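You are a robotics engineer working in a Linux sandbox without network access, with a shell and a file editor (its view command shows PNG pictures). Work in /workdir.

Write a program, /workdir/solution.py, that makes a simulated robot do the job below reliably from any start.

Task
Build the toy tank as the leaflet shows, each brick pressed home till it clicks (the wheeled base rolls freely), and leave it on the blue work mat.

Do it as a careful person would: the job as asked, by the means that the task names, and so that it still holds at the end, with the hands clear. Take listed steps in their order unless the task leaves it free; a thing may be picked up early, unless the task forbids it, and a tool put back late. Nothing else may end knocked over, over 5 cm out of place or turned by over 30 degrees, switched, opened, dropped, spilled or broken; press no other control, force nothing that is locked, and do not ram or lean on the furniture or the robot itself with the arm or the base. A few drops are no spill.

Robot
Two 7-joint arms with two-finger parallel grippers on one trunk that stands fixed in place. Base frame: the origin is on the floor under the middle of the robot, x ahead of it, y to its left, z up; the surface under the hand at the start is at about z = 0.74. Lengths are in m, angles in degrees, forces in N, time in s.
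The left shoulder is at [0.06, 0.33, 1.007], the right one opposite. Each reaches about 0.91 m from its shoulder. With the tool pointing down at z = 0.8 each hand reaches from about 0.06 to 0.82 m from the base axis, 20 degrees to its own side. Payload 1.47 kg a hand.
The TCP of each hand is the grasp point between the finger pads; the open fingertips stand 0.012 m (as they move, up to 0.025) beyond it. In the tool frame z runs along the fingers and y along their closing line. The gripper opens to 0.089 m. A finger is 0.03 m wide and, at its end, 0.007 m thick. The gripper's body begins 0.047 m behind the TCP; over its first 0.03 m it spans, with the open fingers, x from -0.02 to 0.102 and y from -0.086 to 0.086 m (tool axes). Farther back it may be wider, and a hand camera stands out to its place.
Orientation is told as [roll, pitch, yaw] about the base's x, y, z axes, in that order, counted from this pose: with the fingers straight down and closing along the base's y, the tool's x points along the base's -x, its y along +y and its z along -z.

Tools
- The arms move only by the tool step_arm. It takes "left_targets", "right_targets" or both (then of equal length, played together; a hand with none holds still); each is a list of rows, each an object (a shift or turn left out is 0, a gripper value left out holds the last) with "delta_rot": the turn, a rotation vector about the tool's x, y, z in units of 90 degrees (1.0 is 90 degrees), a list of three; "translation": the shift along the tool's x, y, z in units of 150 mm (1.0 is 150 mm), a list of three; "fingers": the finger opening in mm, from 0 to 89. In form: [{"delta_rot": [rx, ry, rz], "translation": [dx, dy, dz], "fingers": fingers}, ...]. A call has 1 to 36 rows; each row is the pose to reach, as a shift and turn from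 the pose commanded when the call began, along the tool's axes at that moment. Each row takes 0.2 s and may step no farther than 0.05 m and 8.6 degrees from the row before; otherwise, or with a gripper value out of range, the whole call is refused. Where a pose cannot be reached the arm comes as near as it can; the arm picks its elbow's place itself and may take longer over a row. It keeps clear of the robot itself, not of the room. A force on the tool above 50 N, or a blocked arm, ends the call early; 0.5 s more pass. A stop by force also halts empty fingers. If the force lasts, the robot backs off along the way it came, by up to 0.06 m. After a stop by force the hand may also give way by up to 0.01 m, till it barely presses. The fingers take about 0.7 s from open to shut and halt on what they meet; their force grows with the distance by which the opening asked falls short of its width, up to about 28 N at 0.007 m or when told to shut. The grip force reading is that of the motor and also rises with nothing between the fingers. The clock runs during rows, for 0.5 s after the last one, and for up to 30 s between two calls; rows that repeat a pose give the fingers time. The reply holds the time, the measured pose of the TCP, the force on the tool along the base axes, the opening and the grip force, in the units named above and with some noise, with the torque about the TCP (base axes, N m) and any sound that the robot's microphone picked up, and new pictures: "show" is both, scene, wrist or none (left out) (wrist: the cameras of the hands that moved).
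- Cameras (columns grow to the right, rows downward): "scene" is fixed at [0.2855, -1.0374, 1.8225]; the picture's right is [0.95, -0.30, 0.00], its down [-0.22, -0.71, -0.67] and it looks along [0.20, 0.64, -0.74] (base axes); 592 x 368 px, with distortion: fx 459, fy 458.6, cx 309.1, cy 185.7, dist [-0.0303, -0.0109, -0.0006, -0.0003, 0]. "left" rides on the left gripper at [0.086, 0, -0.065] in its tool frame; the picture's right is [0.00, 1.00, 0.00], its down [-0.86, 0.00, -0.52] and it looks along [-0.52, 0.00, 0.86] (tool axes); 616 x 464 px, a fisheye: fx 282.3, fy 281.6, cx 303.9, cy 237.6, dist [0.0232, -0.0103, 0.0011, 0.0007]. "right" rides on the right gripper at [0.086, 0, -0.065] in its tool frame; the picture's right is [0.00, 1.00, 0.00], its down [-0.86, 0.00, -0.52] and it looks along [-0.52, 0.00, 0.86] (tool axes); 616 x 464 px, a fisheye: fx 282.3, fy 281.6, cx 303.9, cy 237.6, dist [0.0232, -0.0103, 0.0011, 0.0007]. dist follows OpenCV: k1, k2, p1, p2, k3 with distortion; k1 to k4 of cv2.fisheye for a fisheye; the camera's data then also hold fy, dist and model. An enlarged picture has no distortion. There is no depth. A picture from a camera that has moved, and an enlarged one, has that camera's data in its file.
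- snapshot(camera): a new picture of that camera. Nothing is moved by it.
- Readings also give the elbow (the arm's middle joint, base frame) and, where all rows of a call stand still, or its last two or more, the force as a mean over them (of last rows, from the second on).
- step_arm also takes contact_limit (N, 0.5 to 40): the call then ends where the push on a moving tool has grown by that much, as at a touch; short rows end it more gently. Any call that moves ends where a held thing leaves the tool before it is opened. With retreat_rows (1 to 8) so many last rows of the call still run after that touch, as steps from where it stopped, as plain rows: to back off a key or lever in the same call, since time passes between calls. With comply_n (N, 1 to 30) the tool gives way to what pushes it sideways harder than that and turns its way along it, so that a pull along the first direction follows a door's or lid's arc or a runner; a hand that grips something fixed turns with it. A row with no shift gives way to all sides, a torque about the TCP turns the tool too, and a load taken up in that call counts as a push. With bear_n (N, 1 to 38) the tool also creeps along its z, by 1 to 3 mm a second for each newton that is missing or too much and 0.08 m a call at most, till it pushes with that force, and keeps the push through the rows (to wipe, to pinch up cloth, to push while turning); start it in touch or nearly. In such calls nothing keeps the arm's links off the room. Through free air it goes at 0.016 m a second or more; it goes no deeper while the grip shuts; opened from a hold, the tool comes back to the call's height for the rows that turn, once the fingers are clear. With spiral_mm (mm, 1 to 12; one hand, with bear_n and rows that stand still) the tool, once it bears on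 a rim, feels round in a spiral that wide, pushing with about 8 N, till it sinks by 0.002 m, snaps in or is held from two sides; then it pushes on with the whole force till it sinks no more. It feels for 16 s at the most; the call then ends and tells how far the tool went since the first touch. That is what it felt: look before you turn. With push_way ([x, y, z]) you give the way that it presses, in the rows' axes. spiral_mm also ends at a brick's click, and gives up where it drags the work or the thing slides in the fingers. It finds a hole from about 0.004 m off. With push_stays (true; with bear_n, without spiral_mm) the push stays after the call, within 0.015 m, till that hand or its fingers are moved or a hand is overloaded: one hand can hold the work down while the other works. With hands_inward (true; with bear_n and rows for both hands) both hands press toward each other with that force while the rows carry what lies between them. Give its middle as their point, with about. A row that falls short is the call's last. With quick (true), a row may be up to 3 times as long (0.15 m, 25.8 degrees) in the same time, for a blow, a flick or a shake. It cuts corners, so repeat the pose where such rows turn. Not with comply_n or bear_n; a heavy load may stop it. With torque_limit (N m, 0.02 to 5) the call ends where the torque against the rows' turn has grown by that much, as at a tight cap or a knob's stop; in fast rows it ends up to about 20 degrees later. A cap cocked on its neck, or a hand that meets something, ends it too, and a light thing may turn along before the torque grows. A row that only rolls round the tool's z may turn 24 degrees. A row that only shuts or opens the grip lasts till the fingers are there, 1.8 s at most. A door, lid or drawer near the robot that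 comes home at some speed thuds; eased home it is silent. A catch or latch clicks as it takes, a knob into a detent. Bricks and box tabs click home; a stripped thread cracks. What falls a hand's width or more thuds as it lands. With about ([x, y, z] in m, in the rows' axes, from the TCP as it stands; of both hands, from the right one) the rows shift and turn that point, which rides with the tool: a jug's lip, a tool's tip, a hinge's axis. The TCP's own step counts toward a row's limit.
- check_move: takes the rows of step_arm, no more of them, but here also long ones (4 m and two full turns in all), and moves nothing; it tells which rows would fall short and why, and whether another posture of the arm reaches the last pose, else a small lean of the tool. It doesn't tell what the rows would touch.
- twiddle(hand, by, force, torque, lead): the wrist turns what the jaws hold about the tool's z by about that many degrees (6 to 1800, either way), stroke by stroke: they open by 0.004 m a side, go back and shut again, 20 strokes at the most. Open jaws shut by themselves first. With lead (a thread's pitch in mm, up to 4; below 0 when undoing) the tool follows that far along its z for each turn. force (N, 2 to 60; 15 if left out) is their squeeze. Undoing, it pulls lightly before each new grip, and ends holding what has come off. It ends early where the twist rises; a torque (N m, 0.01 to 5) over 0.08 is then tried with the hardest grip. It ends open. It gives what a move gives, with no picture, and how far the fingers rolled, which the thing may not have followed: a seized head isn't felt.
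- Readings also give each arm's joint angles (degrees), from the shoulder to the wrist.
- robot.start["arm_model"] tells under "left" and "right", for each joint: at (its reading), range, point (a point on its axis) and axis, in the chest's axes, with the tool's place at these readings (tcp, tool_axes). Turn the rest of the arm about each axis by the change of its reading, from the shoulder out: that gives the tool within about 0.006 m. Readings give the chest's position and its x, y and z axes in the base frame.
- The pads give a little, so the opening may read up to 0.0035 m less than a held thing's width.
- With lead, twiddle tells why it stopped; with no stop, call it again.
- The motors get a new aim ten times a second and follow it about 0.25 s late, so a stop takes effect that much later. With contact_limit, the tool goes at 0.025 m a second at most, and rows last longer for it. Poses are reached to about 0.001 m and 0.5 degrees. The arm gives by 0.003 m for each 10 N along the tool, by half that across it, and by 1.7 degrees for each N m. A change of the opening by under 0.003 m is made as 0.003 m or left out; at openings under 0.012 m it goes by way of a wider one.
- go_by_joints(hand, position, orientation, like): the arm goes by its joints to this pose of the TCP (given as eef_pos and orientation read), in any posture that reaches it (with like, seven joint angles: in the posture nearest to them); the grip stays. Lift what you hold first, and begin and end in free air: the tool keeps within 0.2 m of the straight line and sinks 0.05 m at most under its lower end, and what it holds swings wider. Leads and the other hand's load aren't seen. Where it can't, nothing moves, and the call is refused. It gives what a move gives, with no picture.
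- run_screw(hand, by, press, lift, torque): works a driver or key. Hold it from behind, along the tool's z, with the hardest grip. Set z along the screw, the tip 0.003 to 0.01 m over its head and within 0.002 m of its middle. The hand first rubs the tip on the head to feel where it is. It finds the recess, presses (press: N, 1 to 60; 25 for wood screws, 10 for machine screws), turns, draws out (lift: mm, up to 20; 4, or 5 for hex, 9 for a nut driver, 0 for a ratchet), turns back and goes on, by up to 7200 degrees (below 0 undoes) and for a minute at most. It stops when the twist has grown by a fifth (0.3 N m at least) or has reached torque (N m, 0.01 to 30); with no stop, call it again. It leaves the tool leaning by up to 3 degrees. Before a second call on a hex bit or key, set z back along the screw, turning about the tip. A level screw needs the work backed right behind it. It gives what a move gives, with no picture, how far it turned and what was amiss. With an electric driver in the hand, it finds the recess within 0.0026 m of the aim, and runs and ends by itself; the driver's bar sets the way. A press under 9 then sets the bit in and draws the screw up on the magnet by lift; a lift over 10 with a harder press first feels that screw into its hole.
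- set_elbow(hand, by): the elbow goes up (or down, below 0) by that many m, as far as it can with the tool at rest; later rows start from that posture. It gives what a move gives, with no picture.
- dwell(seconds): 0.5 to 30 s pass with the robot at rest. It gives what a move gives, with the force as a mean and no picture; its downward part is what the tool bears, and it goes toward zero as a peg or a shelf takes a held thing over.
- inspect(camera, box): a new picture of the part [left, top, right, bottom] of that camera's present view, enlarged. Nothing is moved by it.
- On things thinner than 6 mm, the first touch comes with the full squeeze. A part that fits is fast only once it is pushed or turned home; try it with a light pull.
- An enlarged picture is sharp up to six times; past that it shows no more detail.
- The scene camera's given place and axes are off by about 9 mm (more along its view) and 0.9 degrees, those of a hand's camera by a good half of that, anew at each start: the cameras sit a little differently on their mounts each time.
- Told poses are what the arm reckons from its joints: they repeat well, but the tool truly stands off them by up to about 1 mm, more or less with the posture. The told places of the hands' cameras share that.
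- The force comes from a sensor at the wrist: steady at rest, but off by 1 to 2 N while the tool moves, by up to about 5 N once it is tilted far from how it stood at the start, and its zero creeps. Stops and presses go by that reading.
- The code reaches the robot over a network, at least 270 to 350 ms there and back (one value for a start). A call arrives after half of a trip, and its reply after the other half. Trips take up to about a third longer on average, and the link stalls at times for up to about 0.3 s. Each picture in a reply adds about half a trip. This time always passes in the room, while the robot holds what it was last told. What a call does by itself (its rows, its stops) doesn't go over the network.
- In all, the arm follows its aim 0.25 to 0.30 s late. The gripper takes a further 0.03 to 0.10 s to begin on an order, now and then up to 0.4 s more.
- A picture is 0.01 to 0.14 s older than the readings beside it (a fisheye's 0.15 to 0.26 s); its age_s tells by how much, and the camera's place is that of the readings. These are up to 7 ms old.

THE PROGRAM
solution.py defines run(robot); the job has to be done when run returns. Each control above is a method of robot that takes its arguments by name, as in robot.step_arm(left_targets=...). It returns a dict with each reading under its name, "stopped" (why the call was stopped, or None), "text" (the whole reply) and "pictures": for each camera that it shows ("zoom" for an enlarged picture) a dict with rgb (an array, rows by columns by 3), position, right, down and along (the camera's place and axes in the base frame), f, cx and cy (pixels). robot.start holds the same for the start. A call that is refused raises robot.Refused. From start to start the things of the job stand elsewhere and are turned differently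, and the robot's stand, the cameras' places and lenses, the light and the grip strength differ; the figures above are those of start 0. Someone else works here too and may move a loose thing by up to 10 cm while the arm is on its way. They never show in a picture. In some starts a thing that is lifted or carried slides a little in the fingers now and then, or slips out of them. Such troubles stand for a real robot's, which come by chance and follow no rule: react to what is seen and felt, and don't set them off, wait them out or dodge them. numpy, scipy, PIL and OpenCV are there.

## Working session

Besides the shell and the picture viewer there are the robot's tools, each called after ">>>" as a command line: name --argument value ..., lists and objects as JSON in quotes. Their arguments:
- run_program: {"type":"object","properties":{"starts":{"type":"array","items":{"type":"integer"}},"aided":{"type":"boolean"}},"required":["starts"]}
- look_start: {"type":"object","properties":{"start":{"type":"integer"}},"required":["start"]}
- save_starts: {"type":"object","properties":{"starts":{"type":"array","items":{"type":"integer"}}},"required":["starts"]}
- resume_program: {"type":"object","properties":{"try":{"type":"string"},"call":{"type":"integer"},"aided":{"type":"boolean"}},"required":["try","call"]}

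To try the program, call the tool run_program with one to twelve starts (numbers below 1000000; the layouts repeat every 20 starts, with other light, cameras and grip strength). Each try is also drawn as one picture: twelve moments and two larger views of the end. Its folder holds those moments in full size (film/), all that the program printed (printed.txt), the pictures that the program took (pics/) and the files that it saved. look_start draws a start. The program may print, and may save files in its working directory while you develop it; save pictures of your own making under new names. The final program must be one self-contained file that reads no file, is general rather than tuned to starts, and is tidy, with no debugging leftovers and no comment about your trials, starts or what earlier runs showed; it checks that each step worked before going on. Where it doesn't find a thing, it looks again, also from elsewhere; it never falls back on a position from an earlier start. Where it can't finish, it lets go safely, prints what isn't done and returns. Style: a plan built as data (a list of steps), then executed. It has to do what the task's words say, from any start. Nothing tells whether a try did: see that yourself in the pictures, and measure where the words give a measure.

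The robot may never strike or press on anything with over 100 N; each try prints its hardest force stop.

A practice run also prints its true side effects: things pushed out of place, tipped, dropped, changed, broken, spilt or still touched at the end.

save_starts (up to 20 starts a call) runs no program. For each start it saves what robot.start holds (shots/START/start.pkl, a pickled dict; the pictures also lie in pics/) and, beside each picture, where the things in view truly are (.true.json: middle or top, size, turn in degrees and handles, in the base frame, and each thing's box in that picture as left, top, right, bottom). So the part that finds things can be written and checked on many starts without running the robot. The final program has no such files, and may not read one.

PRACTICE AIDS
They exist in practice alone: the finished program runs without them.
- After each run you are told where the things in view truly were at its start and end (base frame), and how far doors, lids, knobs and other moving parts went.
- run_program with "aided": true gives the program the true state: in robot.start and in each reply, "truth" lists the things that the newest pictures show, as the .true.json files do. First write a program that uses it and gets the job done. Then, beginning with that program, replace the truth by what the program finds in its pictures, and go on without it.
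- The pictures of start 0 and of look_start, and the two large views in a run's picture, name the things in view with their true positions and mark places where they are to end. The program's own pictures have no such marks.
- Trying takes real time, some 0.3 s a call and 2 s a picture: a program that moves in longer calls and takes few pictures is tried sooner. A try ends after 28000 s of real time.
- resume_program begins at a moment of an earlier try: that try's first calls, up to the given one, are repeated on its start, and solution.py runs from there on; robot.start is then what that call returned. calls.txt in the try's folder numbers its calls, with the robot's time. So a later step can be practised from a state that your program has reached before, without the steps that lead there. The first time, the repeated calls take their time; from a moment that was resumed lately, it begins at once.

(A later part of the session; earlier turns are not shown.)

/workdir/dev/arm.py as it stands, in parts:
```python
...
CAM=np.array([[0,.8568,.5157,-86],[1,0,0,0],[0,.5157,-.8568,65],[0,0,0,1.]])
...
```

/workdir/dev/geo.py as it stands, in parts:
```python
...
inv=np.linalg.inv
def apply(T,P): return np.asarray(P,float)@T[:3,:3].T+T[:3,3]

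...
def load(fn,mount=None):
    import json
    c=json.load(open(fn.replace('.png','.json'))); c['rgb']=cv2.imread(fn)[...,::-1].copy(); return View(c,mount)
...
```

View /tmp/m.png

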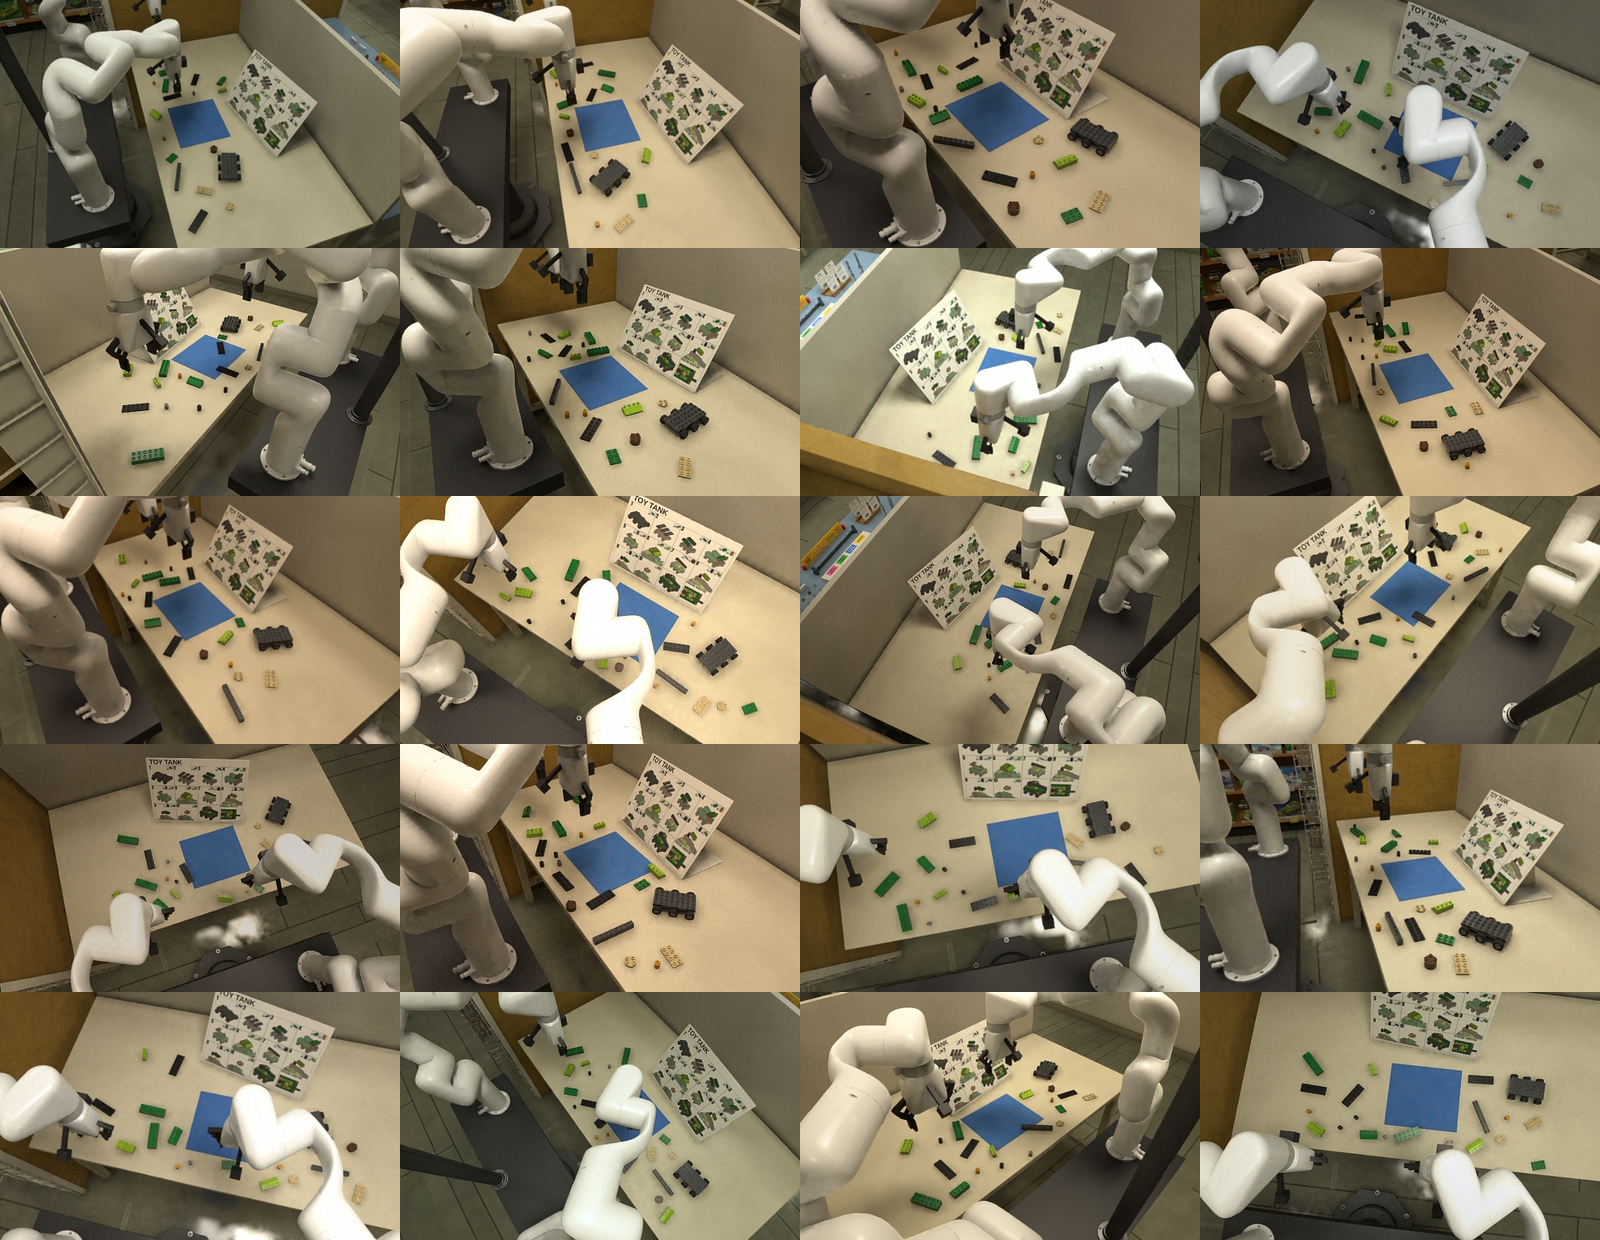

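View /workdir/runs/016_start2/film.png

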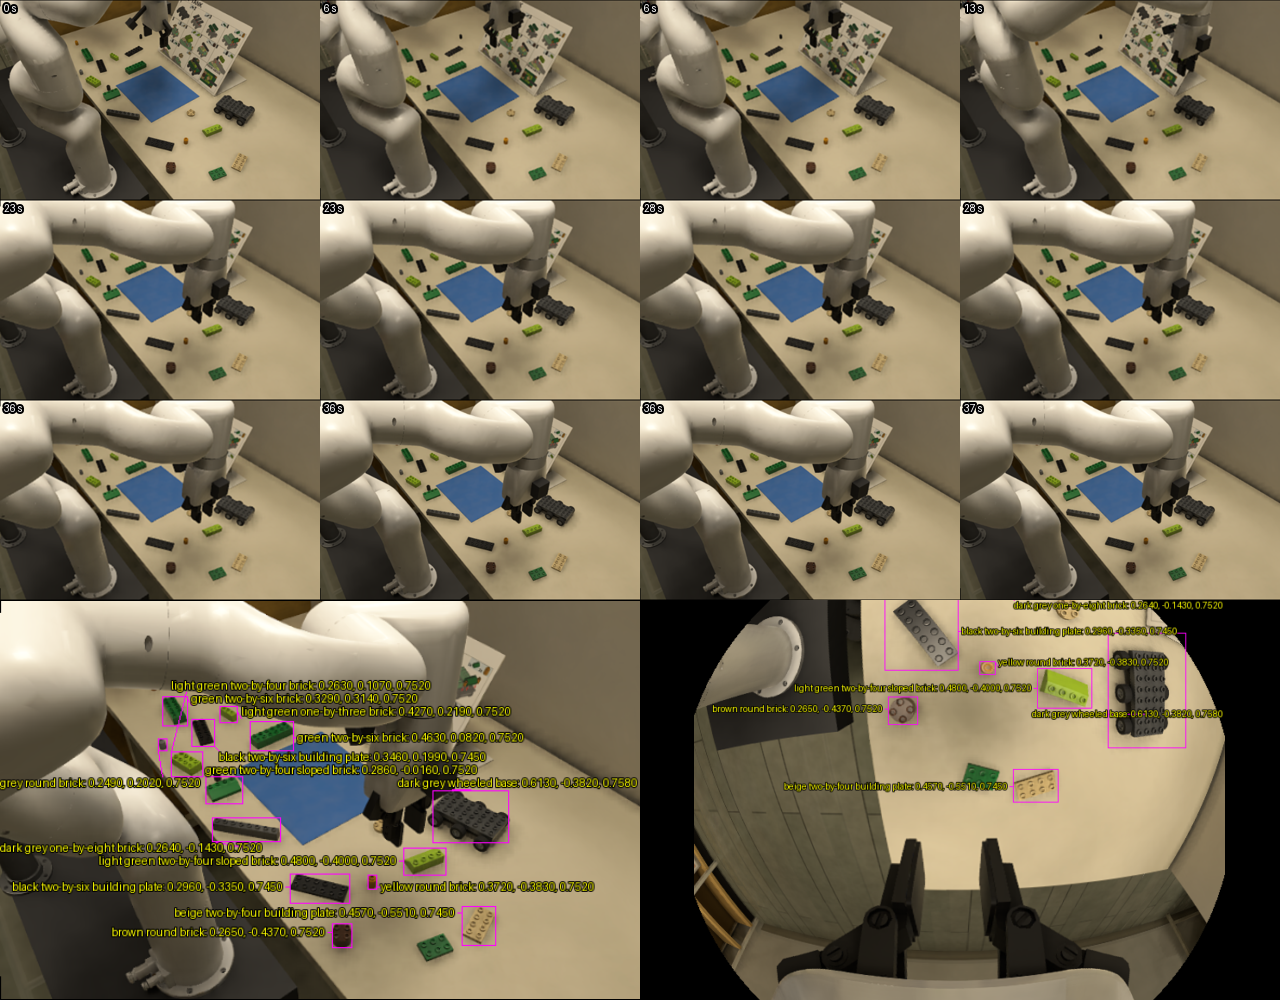

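```bash
cd /workdir; cat > /tmp/a.py <<'E'
import pickle,numpy as np,cv2,json
np.set_printoptions(precision=1,suppress=True,linewidth=170)
ims=[]
for s in (0,2,3,4,6,9,12,19):
    o=pickle.load(open(f'runs/016_start{s}/out.pkl','rb'))
    st=pickle.load(open(f'shots/{s}/start.pkl','rb'))
    t=json.load(open(f'shots/{s}/pics/000_scene.true.json'))['things']
    print(s,[x['top'] for x in t if 'mat' in x['name']], st['left_eef_pos'],st['left_orientation'],st['left_joint angles'],st['left_elbow'])
    print(open(f'runs/016_start{s}/printed.txt').read().split('\n')[1][:400])
    for k,h,P,w,pic,j in o:
        if k=='wide' and h=='left':
            print('   ',P[:3,3],j)
            if s in(0,2,3,12): ims.append(pic['rgb'])
W=np.vstack([np.hstack(ims[i:i+3]) for i in range(0,len(ims),3)])
cv2.imwrite('/tmp/m.png',cv2.resize(W[...,::-1],None,fx=.8,fy=.8,interpolation=cv2.INTER_AREA))
print(json.dumps(st['arm_model']))
E
python /tmp/a.py
```

```text
0 [[0.55, -0.05, 0.742]] [0.4753, 0.4075, 1.0468] [0.0, 0.0, 0.1] [-63.1, -16.7, 46.1, 115.2, 12.3, 76.8, 159.0] [0.071, 0.2691, 1.298]
 t=31.9 p=[329.6 520.  999.7] o=[0.0, -0.1, -89.9] F=[-0.1, -0.2, 0.0] T=[0.04, -0.01, 0.02] w=88.4 g=0.1 | 
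    [520.4 579.6 999.6] [-62.5, 11.3, 37.3, 100.3, -7.0, 70.8, 66.8]
    [520.2 399.4 999.9] [-52.3, -2.6, 42.9, 113.6, 1.9, 68.3, 80.0]
    [519.8 219.2 999.9] [-47.3, -1.0, 60.4, 112.0, 1.0, 68.5, 102.8]
2 [[0.45, -0.1, 0.742]] [0.4127, 0.2083, 1.067] [0.1, 0.2, 0.0] [37.5, -21.3, -15.2, 120.8, -5.5, 80.0, -155.7] [0.0211, 0.3771, 1.298]
 t=36.0 p=[ 271.   397.  1019.5] o=[1.2, -0.2, -63.3] F=[0.0, 0.0, -0.1] T=[0.0, 0.0, 0.01] w=88.7 g=0.1 | the left upper arm leant on something, up to 17 N hardest press of base, trunk or arm so far: 215 N stops so far: 3 stopped in row 8 (left hand): the arm was blocked (upper arm on something outside); the commanded pose is now the measured one
    [ 449.2  331.4 1039.4] [88.7, -55.5, -58.2, 119.3, -45.1, 95.7, -174.4]
    [ 451.3  323.9 1039.2] [91.1, -55.8, -58.4, 118.7, -46.2, 96.6, -173.8]
    [ 485.2  272.3 1018.4] [145.7, -105.9, -32.1, 109.8, -88.4, 149.4, -175.5]
3 [[0.55, -0.15, 0.742]] [0.4372, 0.1524, 0.9881] [0.0, 0.0, 0.1] [39.4, -11.1, -13.3, 125.0, -2.8, 65.8, -152.4] [0.063, 0.3429, 1.3039]
 t=32.2 p=[453.  264.8 992.6] o=[2.2, 1.3, -41.0] F=[0.0, 0.1, -0.3] T=[-0.02, 0.0, 0.0] w=88.4 g=0.1 | the left forearm leant on something, up to 60 N hardest press of base, trunk or arm so far: 60 N stops so far: 4 stopped in row 2 (left hand): the arm was blocked (forearm on something outside); the commanded pose is now the measured one
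    [459.7 289.5 992.5] [86.2, -41.6, -63.5, 124.7, -37.8, 79.7, -174.2]
    [457.6 279.5 993.4] [89.3, -43.2, -63.6, 124.5, -39.6, 81.4, -173.8]
    [458.7 262.7 994. ] [94.4, -45.3, -64.6, 123.4, -41.8, 83.4, -174.2]
4 [[0.55, 0.0, 0.742]] [0.4804, 0.4457, 1.0151] [0.0, 0.0, 0.0] [-91.5, -23.5, 65.9, 116.7, 22.2, 74.5, 146.3] [0.1102, 0.2342, 1.284]
 t=32.1 p=[329.9 519.6 999.8] o=[0.1, -0.2, -89.9] F=[0.0, -0.2, -0.2] T=[0.03, 0.0, 0.0] w=88.7 g=0.1 | 
    [520.  579.7 999.5] [-88.7, 22.5, 71.0, 99.3, -22.2, 74.3, 77.3]
    [519.7 399.8 999.8] [-106.4, 11.4, 102.6, 113.6, -11.7, 69.2, 90.6]
    [520.2 220.  999.9] [-97.4, 1.5, 111.3, 112.1, -1.3, 68.3, 104.5]
6 [[0.55, 0.0, 0.742]] [0.4401, 0.4664, 1.0495] [0.0, 0.0, 0.0] [-45.0, -16.0, 22.1, 118.6, 6.1, 76.3, 154.9] [0.0498, 0.292, 1.3021]
 t=32.7 p=[329.4 520.  999.7] o=[0.0, -0.1, -90.0] F=[-0.1, 0.0, 0.0] T=[0.0, -0.02, 0.01] w=88.4 g=0.0 | 
    [ 520.4  579.3 1000.1] [-43.3, 9.6, 16.0, 100.1, -2.6, 70.7, 63.6]
    [ 519.9  399.2 1000.5] [-32.2, -2.2, 23.3, 113.7, 1.0, 68.3, 80.6]
    [519.6 219.3 999.7] [-20.3, -0.7, 33.7, 112.2, 0.5, 68.3, 103.2]
9 [[0.6, -0.05, 0.742]] [0.4169, 0.3339, 1.0368] [0.0, 0.0, 0.0] [-58.6, -36.6, 44.3, 127.3, 24.9, 81.5, 155.6] [0.0162, 0.1879, 1.265]
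 t=33.5 p=[ 329.3  520.3 1000.1] o=[0.0, -0.1, -90.0] F=[0.6, 0.1, -0.2] T=[-0.01, 0.08, 0.0] w=88.7 g=0.0 | 
    [519.4 580.3 999.8] [-59.8, 11.1, 34.4, 100.0, -6.8, 71.1, 66.4]
    [ 519.2  399.9 1000.1] [-49.5, -2.5, 40.2, 113.5, 1.7, 68.6, 80.2]
    [ 519.2  219.9 1000.4] [-37.0, -0.8, 50.2, 111.9, 0.7, 68.8, 103.1]
12 [[0.65, -0.1, 0.742]] [0.4146, 0.2061, 1.0427] [-0.1, 0.0, 0.1] [38.1, -21.1, -15.9, 124.5, -5.8, 75.8, -155.3] [0.0231, 0.377, 1.2991]
 t=30.1 p=[ 157.2  483.5 1017.2] o=[1.8, -0.8, -56.7] F=[0.1, 0.0, 0.0] T=[-0.01, 0.01, -0.01] w=88.5 g=0.1 | left hand out of reach, approached as far as the arm can: row 9 (row 9: joint 2, 7 at its end (1 is at the shoulder); short by 0.011 m and 0.0 degrees) hardest press of base, trunk or arm so far: 38 N stops so far: 2
    [ 464.6  384.  1027.8] [106.3, -87.1, -49.9, 115.0, -68.6, 123.0, -176.0]
    [ 456.7  379.  1035.4] [111.1, -92.0, -44.7, 116.0, -71.4, 129.6, -174.1]
    [ 471.3  341.5 1026.8] [139.7, -108.5, -26.5, 113.3, -88.2, 154.0, -175.1]
19 [[0.65, -0.2, 0.742]] [0.3789, 0.0992, 1.0816] [0.0, 0.0, 0.1] [43.1, -16.5, -6.1, 115.0, -1.8, 81.5, -142.4] [0.039, 0.3569, 1.3032]
 t=30.4 p=[ 408.9  357.8 1055.7] o=[4.6, -1.7, -50.7] F=[0.4, -0.3, 0.1] T=[0.04, 0.04, 0.01] w=88.3 g=0.0 | the left forearm leant on something, up to 96 N hardest press of base, trunk or arm so far: 86 N stops so far: 4 stopped in row 2 (left hand): the arm was blocked; the commanded pose is now the measured one
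    [ 446.3  336.7 1046.9] [99.3, -70.7, -53.9, 117.4, -55.4, 109.2, -176.1]
    [ 433.9  337.2 1049.8] [98.5, -72.3, -51.5, 119.5, -55.4, 110.8, -174.7]
    [ 424.1  334.9 1047.5] [98.8, -74.7, -50.0, 121.5, -55.8, 112.2, -174.5]
{"left": {"at": [43.13, -16.51, -6.1, 114.98, -1.76, 81.45, -142.42], "range": [[-175.0, 175.0], [-116.0, 118.0], [-175.0, 175.0], [-3.0, 181.0], [-175.0, 175.0], [-95.0, 178.0], [-175.0, 175.0]], "point": [[0.06, 0.33, 0.0], [0.06, 0.33, 0.0], [-0.0008, 0.3869, 0.2809], [0.0396, 0.3568, 0.2958], [0.3187, 0.1453, 0.3214], [0.3187, 0.1453, 0.3214], [0.379, 0.099, 0.2244]], "axis": [[0.0, 0.0, -1.0], [0.6837, 0.7298, 0.0], [0.2074, -0.1943, -0.9588], [0.6054, 0.7953, -0.0302], [-0.7841, 0.6025, 0.1487], [0.6093, 0.7929, 0.0002], [-0.0001, -0.0002, 1.0]], "slides": [false, false, false, false, false, false, false], "tcp": [0.379, 0.099, 0.0746], "tool_axes": [[-1.0, -0.0006, -0.0001], [-0.0006, 1.0, 0.0002], [0.0001, 0.0002, -1.0]]}, "right": {"at": [75.08, -41.64, -41.56, 122.38, -26.17, 91.2, -139.03], "range": [[-175.0, 175.0], [-116.0, 118.0], [-175.0, 175.0], [-3.0, 181.0], [-175.0, 175.0], [-95.0, 178.0], [-175.0, 175.0]], "point": [[0.06, -0.33, 0.0], [0.06, -0.33, 0.0], [0.0099, -0.5181, 0.219], [0.0511, -0.4987, 0.2451], [0.3309, -0.3008, 0.3214], [0.3309, -0.3008, 0.3214], [0.3882, -0.251, 0.2243]], "axis": [[0.0, 0.0, 1.0], [-0.9663, 0.2575, 0.0], [-0.1711, -0.642, 0.7474], [-0.5954, 0.6718, 0.4408], [0.7546, 0.6559, 0.0196], [-0.656, 0.7548, -0.0002], [-0.0009, -0.001, -1.0]], "slides": [false, false, false, false, false, false, false], "tcp": [0.3881, -0.2511, 0.0745], "tool_axes": [[-1.0, -0.0005, 0.0009], [-0.0005, 1.0, -0.001], [-0.0009, -0.001, -1.0]]}}
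```

View /tmp/m.png

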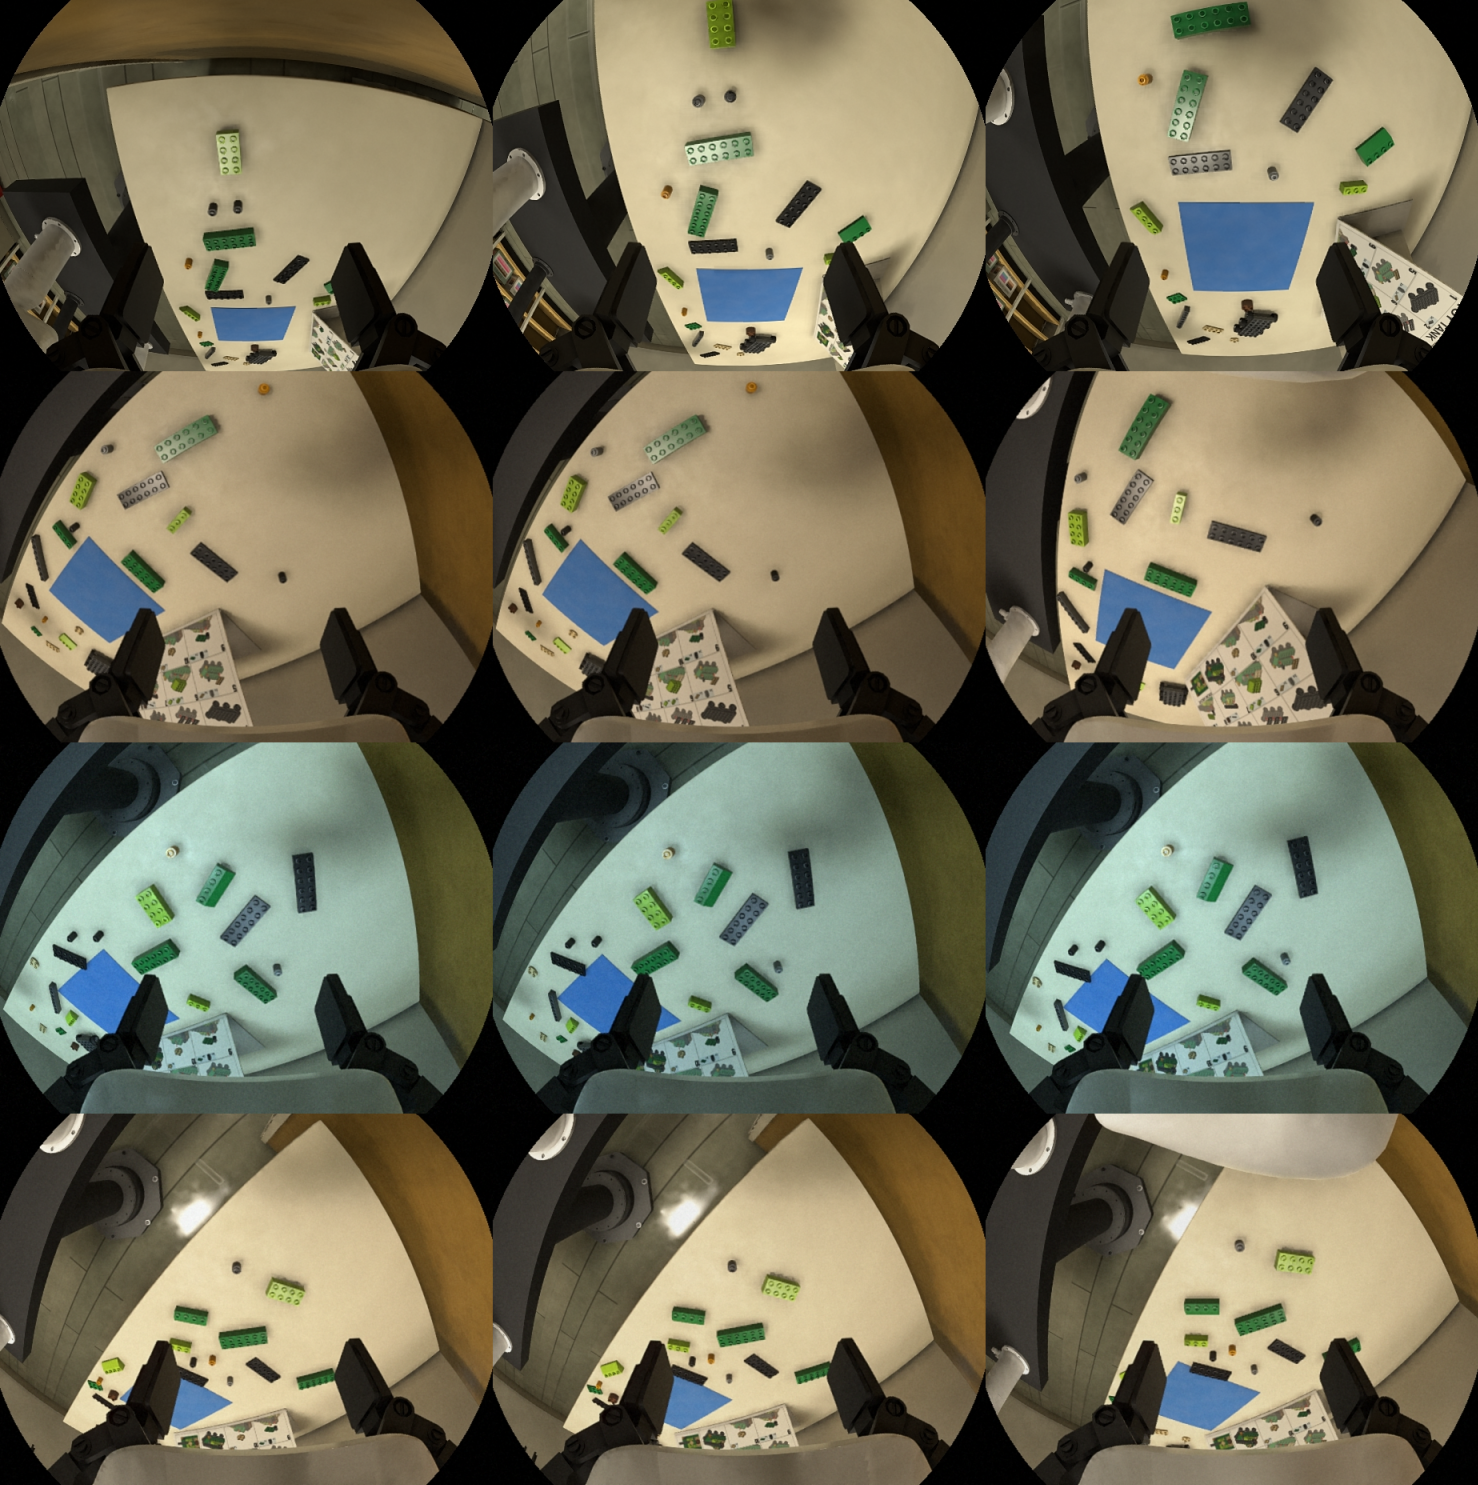

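```bash
cd /workdir
for r in 012 013 014 015; do echo == $r; tail -22 runs/${r}_start0/solution.py | sed -n '/def run/,$p' | cut -c1-200; cut -c1-150 runs/${r}_start0/printed.txt | head -40; done
```

```text
== 012
def run(robot):
    a=Arm(robot,'right',M0); PL=brick(6,2,1); B=base()
    TB=frame((597.89,-351.97,740.15),-107.73); Hp=nudge(np.array([1.76,-0.02,-28.12,0.26,0.02,0.36]))
    goal=TB@frame((0,0,32),-90)
    def rep(t): print(t,params(inv(goal)@a.pose()@Hp),a.force(),[l for l in a.r['text'].split('\n') if 'click' in l or 'sound' in l],[k for k in a.r if 'sound' in k])
    for k in range(16):
        a.go(up(a.aim,-1),hold=1); rep(k)
    v=a.look(goal[:3,3]+[0,0,10],60); save('a3',v,[])
    a.go(up(a.aim,13)); a.grip(40); a.go(up(a.aim,50),hold=1)
    v=a.look(goal[:3,3],75); T,g,sd=fit(v,PL,goal,3,(0,),prior=(9,9,3,2,2,2)); TB2,g2,sd=fit(v,B,TB,3,(0,),[(T,PL)],prior=(9,9,3,2,2,2)); print(params(inv(TB2)@T),g,g2); save('a4',v,[])
    a.go(up(goal,40),fingers=0,hold=4)
    for k in range(16):
        a.go(up(goal,24.1+6.4+4.25+3-1.5*k),hold=1); print(k,params(inv(goal)@a.pose())-[0,0,34.75,0,0,0],a.force(),[l for l in a.r['text'].split('\n') if 'click' in l or 'sound' in l])
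    a.go(up(goal,80),hold=1); a.grip(60)
    v=a.look(goal[:3,3],75); T,g,sd=fit(v,PL,goal,3,(0,),prior=(9,9,3,2,2,2)); TB2,g2,sd=fit(v,B,TB,3,(0,),[(T,PL)],prior=(9,9,3,2,2,2)); print(params(inv(TB2)@T),g,g2); save('a5',v,[])
0 [-0.15 -0.66  3.13 -0.04 -0.08  0.19] [-1.9  0.2  4.2] [] []
1 [-0.2  -1.29  3.13 -0.04  0.02  0.19] [-3.   0.6  5.8] [] []
2 [-0.24 -1.06  3.13 -0.14 -0.08  0.19] [-3.6  1.3  7.6] [] []
3 [-0.27 -1.78  3.03 -0.14  0.02  0.19] [-4.5  1.3  9.5] [] []
4 [-0.32 -1.81  2.93 -0.14 -0.08  0.19] [-5.1  1.8 11.1] [] []
5 [-0.28 -2.1   3.13 -0.14  0.02  0.19] [-6.   2.  12.6] [] []
6 [-0.19 -1.88  3.03 -0.14 -0.08  0.19] [-6.7  2.1 14.2] [] []
7 [-0.29 -2.28  3.03 -0.24 -0.08  0.19] [-7.5  2.7 16.4] [] []
8 [-0.29 -2.27  2.93 -0.24 -0.08  0.29] [-8.6  2.7 18. ] [] []
9 [-0.39 -2.62  2.83 -0.24 -0.08  0.29] [-9.4  3.1 19.8] [] []
10 [-0.33 -3.13  2.43 -0.24 -0.08  0.29] [-10.3   3.1  21.6] [] []
11 [-0.33 -3.13  2.33 -0.24 -0.08  0.29] [-10.2   3.1  21.6] [] []
12 [-0.65 -2.97  0.53  0.06 -0.08  0.29] [-10.1   3.1  21.3] [] []
13 [-0.66 -2.7   0.53  0.16  0.02  0.29] [-7.8  2.8 19.9] [] []
14 [-0.73 -2.78  0.53  0.26  0.02  0.29] [-10.1   3.3  23.7] [] []
15 [-0.73 -3.1   0.43  0.26  0.02  0.29] [-9.6  3.3 23.9] [] []
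[  0.02  -0.06  32.45  -0.03  -0.42 -89.89] 0.7874046620518627 0.8521689886195243
0 [ 0.2  -0.01  1.8  -0.   -0.2  -0.17] [-0.1  0.3  0.2] []
1 [ 0.11 -0.04  0.7  -0.1  -0.2  -0.17] [-0.8  0.6  1.7] []
2 [ 0.07 -0.26  0.6  -0.1  -0.1  -0.17] [-2.   0.8  4. ] []
3 [-0.16 -0.86  0.7  -0.1  -0.1  -0.17] [-2.5  1.   5.9] []
4 [-0.16 -0.86  0.7  -0.1  -0.1  -0.17] [-4.4  1.5  9.4] []
5 [-0.22 -0.98  0.7  -0.1  -0.1  -0.17] [-5.4  1.7 11.3] []
6 [-0.04 -1.87  0.4  -0.2  -0.1  -0.17] [-6.7  2.4 14.9] []
7 [-0.04 -1.87  0.4  -0.2  -0.1  -0.07] [-7.6  2.8 16.6] []
8 [-0.14 -1.9   0.3  -0.2  -0.1  -0.07] [-8.4  3.1 18. ] []
9 [-0.49 -2.44 -0.1  -0.3  -0.1  -0.07] [-9.   3.3 21.1] []
10 [-0.47 -3.16 -0.2  -0.3   0.1   0.03] [-9.3  3.3 22.1] []
11 [-0.5  -3.07 -0.3  -0.3   0.1   0.03] [-10.    3.6  24. ] []
12 [-0.53 -3.29 -0.5  -0.2   0.1   0.03] [-11.6   4.   27.4] ['heard: click']
13 [-0.6  -3.73 -0.5  -0.3   0.1   0.03] [-12.5   4.2  29.6] []
14 [-0.7  -3.76 -0.5  -0.3   0.1   0.03] [-14.    4.9  33.1] []
15 [-0.8  -4.11 -0.2  -0.3   0.1   0.03] [-15.    5.1  34.7] []
[ -0.    -0.01  31.74  -0.1   -0.22 -89.91] 0.7942671901952456 0.8842188258506933
== 013
def run(robot):
    a=Arm(robot,'right',M0); PL=brick(6,2,1); B=base()
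    TB=frame((597.5,-352.77,740.2),-107.75); Hp=nudge(np.array([1.81,0.02,-28.12,0.04,-0.1,0.38]))
    goal=TB@frame((0,0,32),-90)
    def off(): return params(inv(goal)@a.pose()@Hp)
    rs=np.random.RandomState(1)
    for k in range(30):
        dy=np.linspace(-1.5,1.5,15)[k%15]; dx=0.3
        g=goal@frame((dx,dy,0))
        a.go(up(g,8)@inv(Hp),up(g,5.3)@inv(Hp),hold=2)
        v=a.look(goal[:3,3]+[0,0,10],70); F=(v.hand,fingers_shape(a.width()))
        Th,g1,sd=fit(v,PL,v.hand@Hp,2,(0,),[F],(9,9,.05,1,1,2)); Hp=inv(v.hand)@Th
        TB[2,3]=740.15
        TB,g2,sd=fit(v,B,TB,3,(0,),[F,(Th,PL)],(9,9,.05,.01,.01,3))
        goal=level(TB)@frame((0,0,32),-90); o0=off()
        a.go(up(a.aim,-3.5),hold=2); o1=off(); f1=a.force()
        c=a.aim
        a.go(*[c@frame((d,0,0)) for d in (.5,1,1.5,1,.5,0,-.5,-1,-1.5,-1,-.5,0,.5)],hold=2); o2=off(); f2=a.force()
        print(k,o0[[0,1,2,5]],o1[:3],f1[2],o2[:3],f2[2],params(Hp)[:3])
        a.go(up(a.aim,6))
0 [-0.48 -1.68  5.14  0.18] [-0.88 -1.89  4.04] 2.8 [-0.69 -1.83  4.04] 2.6 [  1.82   0.01 -28.12]
1 [-0.06 -1.26  5.44  0.3 ] [-0.76 -1.69  4.14] 3.1 [-0.65 -1.53  4.13] 3.0 [  1.79  -0.05 -28.12]
2 [-0.01 -1.4   5.34  0.19] [-0.58 -1.58  4.04] 3.1 [-1.14 -0.81  4.14] 3.1 [  1.79  -0.01 -28.12]
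3 [-0.33 -1.05  5.73  0.17] [-0.94 -1.45  4.03] 4.8 [-1.38 -1.7   4.23] 3.2 [  1.79   0.01 -28.12]
4 [-0.54 -0.17  5.54  0.11] [-0.89 -0.39  4.14] 2.7 [-0.96 -0.51  4.14] 2.8 [  1.82   0.01 -28.12]
5 [-0.49 -0.08  5.73  0.13] [-0.75 -0.27  3.93] 3.2 [-0.82 -0.18  3.93] 2.8 [  1.8    0.01 -28.12]
6 [-0.53 -0.01  5.54  0.06] [-0.95 -0.35  4.24] 2.6 [-1.03 -0.26  4.23] 2.8 [  1.79   0.03 -28.12]
7 [-0.25 -0.18  5.44  0.1 ] [-0.7  -0.75  3.94] 3.8 [-1.01 -0.74  3.94] 2.9 [  1.77  -0.02 -28.12]
8 [-0.29  0.27  5.74  0.2 ] [-0.77 -0.2   4.04] 3.2 [-0.73 -0.48  4.04] 3.2 [  1.77   0.01 -28.12]
9 [-0.39  0.75  5.44  0.09] [-0.06  0.53  3.24] 2.7 [0.1  1.   3.14] 2.6 [  1.79   0.   -28.12]
10 [-1.3   2.19  6.13 -0.04] [-1.43  1.94  3.03] 1.8 [-1.24  2.5   3.13] 2.4 [  1.81   0.03 -28.12]
11 [-1.41  2.31  6.13 -0.06] [-1.63  2.02  3.03] 1.9 [-1.25  2.46  3.03] 3.3 [  1.82   0.01 -28.12]
12 [-0.78  1.8   5.13 -0.18] [-0.81  1.58  3.03] 1.2 [-0.31  1.32  2.93] 3.2 [  1.81   0.05 -28.12]
13 [-0.87  1.92  5.23 -0.05] [-1.14  1.43  2.93] 1.7 [-0.88  1.61  2.93] 3.0 [  1.79   0.01 -28.12]
14 [-0.82  2.    5.33 -0.09] [-0.65  1.96  2.83] 1.4 [-0.05  1.5   2.73] 1.8 [  1.76   0.06 -28.12]
15 [-0.78 -0.39  5.23 -0.  ] [-1.22 -0.82  2.63] 2.7 [-0.47 -1.22  2.83] 2.2 [  1.79   0.05 -28.12]
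16 [-0.96 -0.74  5.14  0.02] [-1.18 -0.7   2.64] 1.3 [-1.19 -0.16  2.63] 2.4 [  1.77   0.01 -28.12]
17 [-1.17  1.59  5.43 -0.02] [-1.33  1.75  2.63] 1.0 [-0.71  1.1   2.83] 2.3 [  1.78   0.01 -28.12]
18 [-1.7  -0.87  4.94  0.03] [-1.16 -0.91  2.54] 1.1 [-0.97 -0.85  2.54] 3.5 [  1.78   0.02 -28.12]
19 [-1.02 -0.33  5.13  0.07] [-0.88 -0.62  2.64] 1.0 [ 0.17 -0.61  2.74] 3.0 [  1.78  -0.   -28.12]
20 [-1.09  2.17  5.13 -0.13] [-1.36  1.89  2.63] 0.7 [-1.15  2.05  2.63] 1.6 [  1.78   0.   -28.12]
21 [-1.32  1.83  5.23  0.01] [-1.06  2.01  2.63] 0.2 [-0.99  2.14  2.63] 2.7 [  1.78  -0.05 -28.12]
22 [-1.32  1.94  5.03 -0.06] [-1.32  1.94  2.63] 0.5 [-1.65  1.86  2.73] 1.7 [  1.68  -0.01 -28.12]
23 [ 0.15  0.87  6.23 -0.39] [0.2  0.87 2.84] -0.9 [0.18 0.78 2.93] -1.3 [  1.79   0.01 -28.12]
24 [-1.96  2.07  6.43  0.03] [-1.81  1.91  3.03] -0.9 [-1.62  2.16  2.74] -1.3 [  1.8   -0.03 -28.12]
25 [-1.52  1.91  6.33 -0.02] [-1.58  2.1   2.93] -0.8 [-0.63  2.07  3.13] -1.4 [  1.78   0.03 -28.12]
26 [-1.75  2.62  6.63 -0.04] [-1.82  2.5   2.73] -1.2 [-1.39  2.61  2.54] 0.0 [  1.7   -0.   -28.12]
27 [-1.57  2.24  5.43 -0.02] [-1.78  2.06  2.63] 1.2 [-1.11  2.26  2.63] -0.6 [  1.72  -0.02 -28.12]
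28 [-1.26  2.24  5.63 -0.08] [-1.38  2.31  2.63] -0.4 [-0.93  2.55  2.63] -0.6 [  1.74   0.02 -28.12]
29 [-1.18  2.35  5.33 -0.06] [-1.32  2.61  2.73] 0.5 [-0.47  2.23  2.53] -0.1 [  1.7   -0.01 -28.12]
== 014
def run(robot):
    a=Arm(robot,'right',M0); PL=brick(6,2,1); B=base()
    TB=frame((597.5,-352.77,740.2),-107.75); Hp=nudge(np.array([1.81,0.02,-28.12,0.04,-0.1,0.38]))
    goal=TB@frame((0,0,32),-90)
    def off(): return params(inv(goal)@a.pose()@Hp)
    def see():
        nonlocal TB,goal
        v=a.look(goal[:3,3]+[0,0,10],70); F=(v.hand,fingers_shape(a.width())); Th=v.hand@Hp
        TB[2,3]=740.15
        TB,g2,sd=fit(v,B,TB,3,(0,),[F,(Th,PL)],(9,9,.05,.01,.01,3))
        old=goal; goal=level(TB)@frame((0,0,32),-90); print('  base moved',params(inv(old)@goal)[[0,1,5]])
    for dy in (-1.2,-0.8,-0.5,-0.2,0.1):
        see()
        g=goal@frame((-0.5,dy,0))
        a.go(up(g,8)@inv(Hp),up(g,5.3)@inv(Hp),hold=2)
        a.go(up(a.aim,-3.5),hold=2); s=''
        for i in range(9):
            o=off(); s+=' (%.2f %.2f %.2f |%.1f %.1f)'%(*o[:3],(goal[:3,:3].T@a.force())[0],a.force()[2])
            if o[2]<3.3: print(dy,s); return
            a.go(a.aim@frame((.45,0,0)),hold=1)
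        print(dy,s)
        a.go(up(a.aim,6),hold=1)
  base moved [ 0.3 -0.1  0. ]
-1.2  (-1.76 -1.77 4.32 |0.6 2.7) (-1.73 -1.86 4.32 |-0.2 2.5) (-0.88 -1.91 4.12 |-0.5 2.8) (-0.75 -1.97 4.12 |-0.6 2.5) (-0.02 -1.32 4.12 |-0.4 3.0) 
  base moved [-0.12 -0.24  0.01]
-0.8  (-1.51 -1.27 4.22 |-0.1 2.5) (-1.48 -1.37 4.22 |-0.6 2.8) (-0.59 -1.51 4.22 |-0.7 3.2) (-0.50 -1.48 4.22 |-1.0 2.5) (0.18 -0.63 4.12 |-0.3 3.1) 
  base moved [ 0.08  0.11 -0.03]
-0.5  (-0.76 -1.33 4.12 |0.9 3.1) (-0.76 -1.33 4.12 |0.9 2.9) (-0.73 -0.79 4.12 |-0.6 2.8) (0.22 -0.80 4.12 |-1.0 2.8) (0.32 -0.77 4.12 |-0.9 2.8) (0.
  base moved [-0.02 -0.1   0.03]
-0.2  (-1.05 -0.60 4.22 |-0.2 3.3) (-1.05 -0.60 4.22 |-0.3 3.0) (-1.05 -0.60 4.22 |-0.4 3.1) (-0.07 -0.70 4.02 |-0.7 3.0) (-0.07 -0.70 4.02 |-1.1 2.9)
  base moved [-0.2  -0.3  -0.02]
0.1  (-0.62 -0.87 4.13 |1.5 3.3) (-0.64 0.18 4.13 |-0.4 3.0) (-0.64 -0.14 4.13 |-0.2 2.9) (-0.06 -0.15 4.13 |-0.9 3.0) (-0.06 -0.15 4.13 |-0.9 2.9) (-
== 015
  base moved [ 0.03 -0.02 -0.33] [  1.76  -0.16 -28.12   0.1    0.15   0.11]
-1.2  (-1.18 -1.53 4.34) (-1.18 -1.53 4.34) (-1.24 -1.66 4.34) (-0.48 -1.73 4.14) (-0.39 -1.69 4.14) (0.47 -1.73 4.14) (0.47 -1.73 4.14) (1.07 -1.64 4
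  base moved [ 0.21 -0.91 -0.02] [  1.8   -0.17 -28.12   0.15   0.17  -0.06]
-0.9  (-1.13 -0.98 4.04) (-1.13 -0.98 4.04) (-1.13 -0.98 4.04) (-0.69 -1.05 4.24) (-0.69 -1.05 4.24) (0.20 -1.18 4.14) (0.20 -1.18 4.14) (1.18 -1.28 4
  base moved [ 0.2  -0.37 -0.  ] [  1.79  -0.19 -28.12   0.21   0.15  -0.06]
-0.6  (-1.38 -0.97 4.02) (-1.38 -0.97 4.02) (-1.45 -1.10 4.02) (-0.74 -1.17 4.22) (-0.74 -1.17 4.22) (-0.07 -0.32 3.92) (-0.07 -0.32 3.92) (0.78 -0.35
  base moved [-0.36  0.6   0.02] [  1.81  -0.14 -28.12   0.19   0.22  -0.09]
-0.3  (-1.58 -0.45 3.92) (-1.55 -0.55 3.92) (-1.55 -0.55 3.92) (-0.05 -0.46 3.22)
  base moved [-0.08 -0.5   0.09] [  1.76  -0.23 -28.13   0.25   0.19  -0.04]
[-0.01 -0.05  3.23 -0.05  0.29  0.05]
```

```bash
cd /workdir; cat > /tmp/a.py <<'E'
import pickle,numpy as np,cv2,json,sys
sys.path.insert(0,'dev')
exec(open('dev/geo.py').read()); exec(open('dev/arm.py').read())
def fish(pic,C,P):
    q=apply(inv(C),P); r=np.hypot(q[...,0],q[...,1])+1e-9; th=np.arctan2(r,q[...,2]); k=pic['dist']
    td=th*(1+k[0]*th**2+k[1]*th**4+k[2]*th**6+k[3]*th**8)
    return np.stack([pic['cx']+pic['f']*td*q[...,0]/r,pic['cy']+pic['fy']*td*q[...,1]/r],-1).astype(np.float32),th
ims=[]
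for s in (0,2,3,4,6,9,12,19):
    o=pickle.load(open(f'runs/016_start{s}/out.pkl','rb'))
    t=json.load(open(f'shots/{s}/pics/000_scene.true.json'))['things']
    m=np.array([x['top'] for x in t if 'mat' in x['name']][0])*1000
    X,Y=np.meshgrid(np.arange(600,-350,-2.),np.arange(900,-900,-2.),indexing='ij'); P=np.dstack([X+m[0],Y+m[1],0*X+740])
    best=np.full(X.shape,1e9); im=np.zeros(X.shape+(3,),np.uint8)
    for k,h,H,w,pic,j in o:
        if k!='wide': continue
        C=H@CAM; uv,th=fish(pic,C,P); d=np.linalg.norm(P-apply(H,[-30,0,0]),axis=2)
        ok=(uv[...,1]>1)&(uv[...,1]<300)&(th<1.05)&(d<best)
        im[ok]=cv2.remap(pic['rgb'],uv[...,0],uv[...,1],cv2.INTER_LINEAR)[ok]; best[ok]=d[ok]
    for v in range(0,901,50): im[::6,min(v,899)]=(255,0,0)
    for v in range(0,475,50): im[v,::6]=(255,0,0)
    ims.append(im)
print(pic.keys())
W=np.vstack([np.hstack(ims[i:i+2]) for i in range(0,len(ims),2)])
cv2.imwrite('/tmp/m.png',W[...,::-1])
E
python /tmp/a.py
```

```text
dict_keys(['position', 'right', 'down', 'along', 'f', 'cx', 'cy', 'fy', 'dist', 'model', 'age_s', 'rgb'])
```

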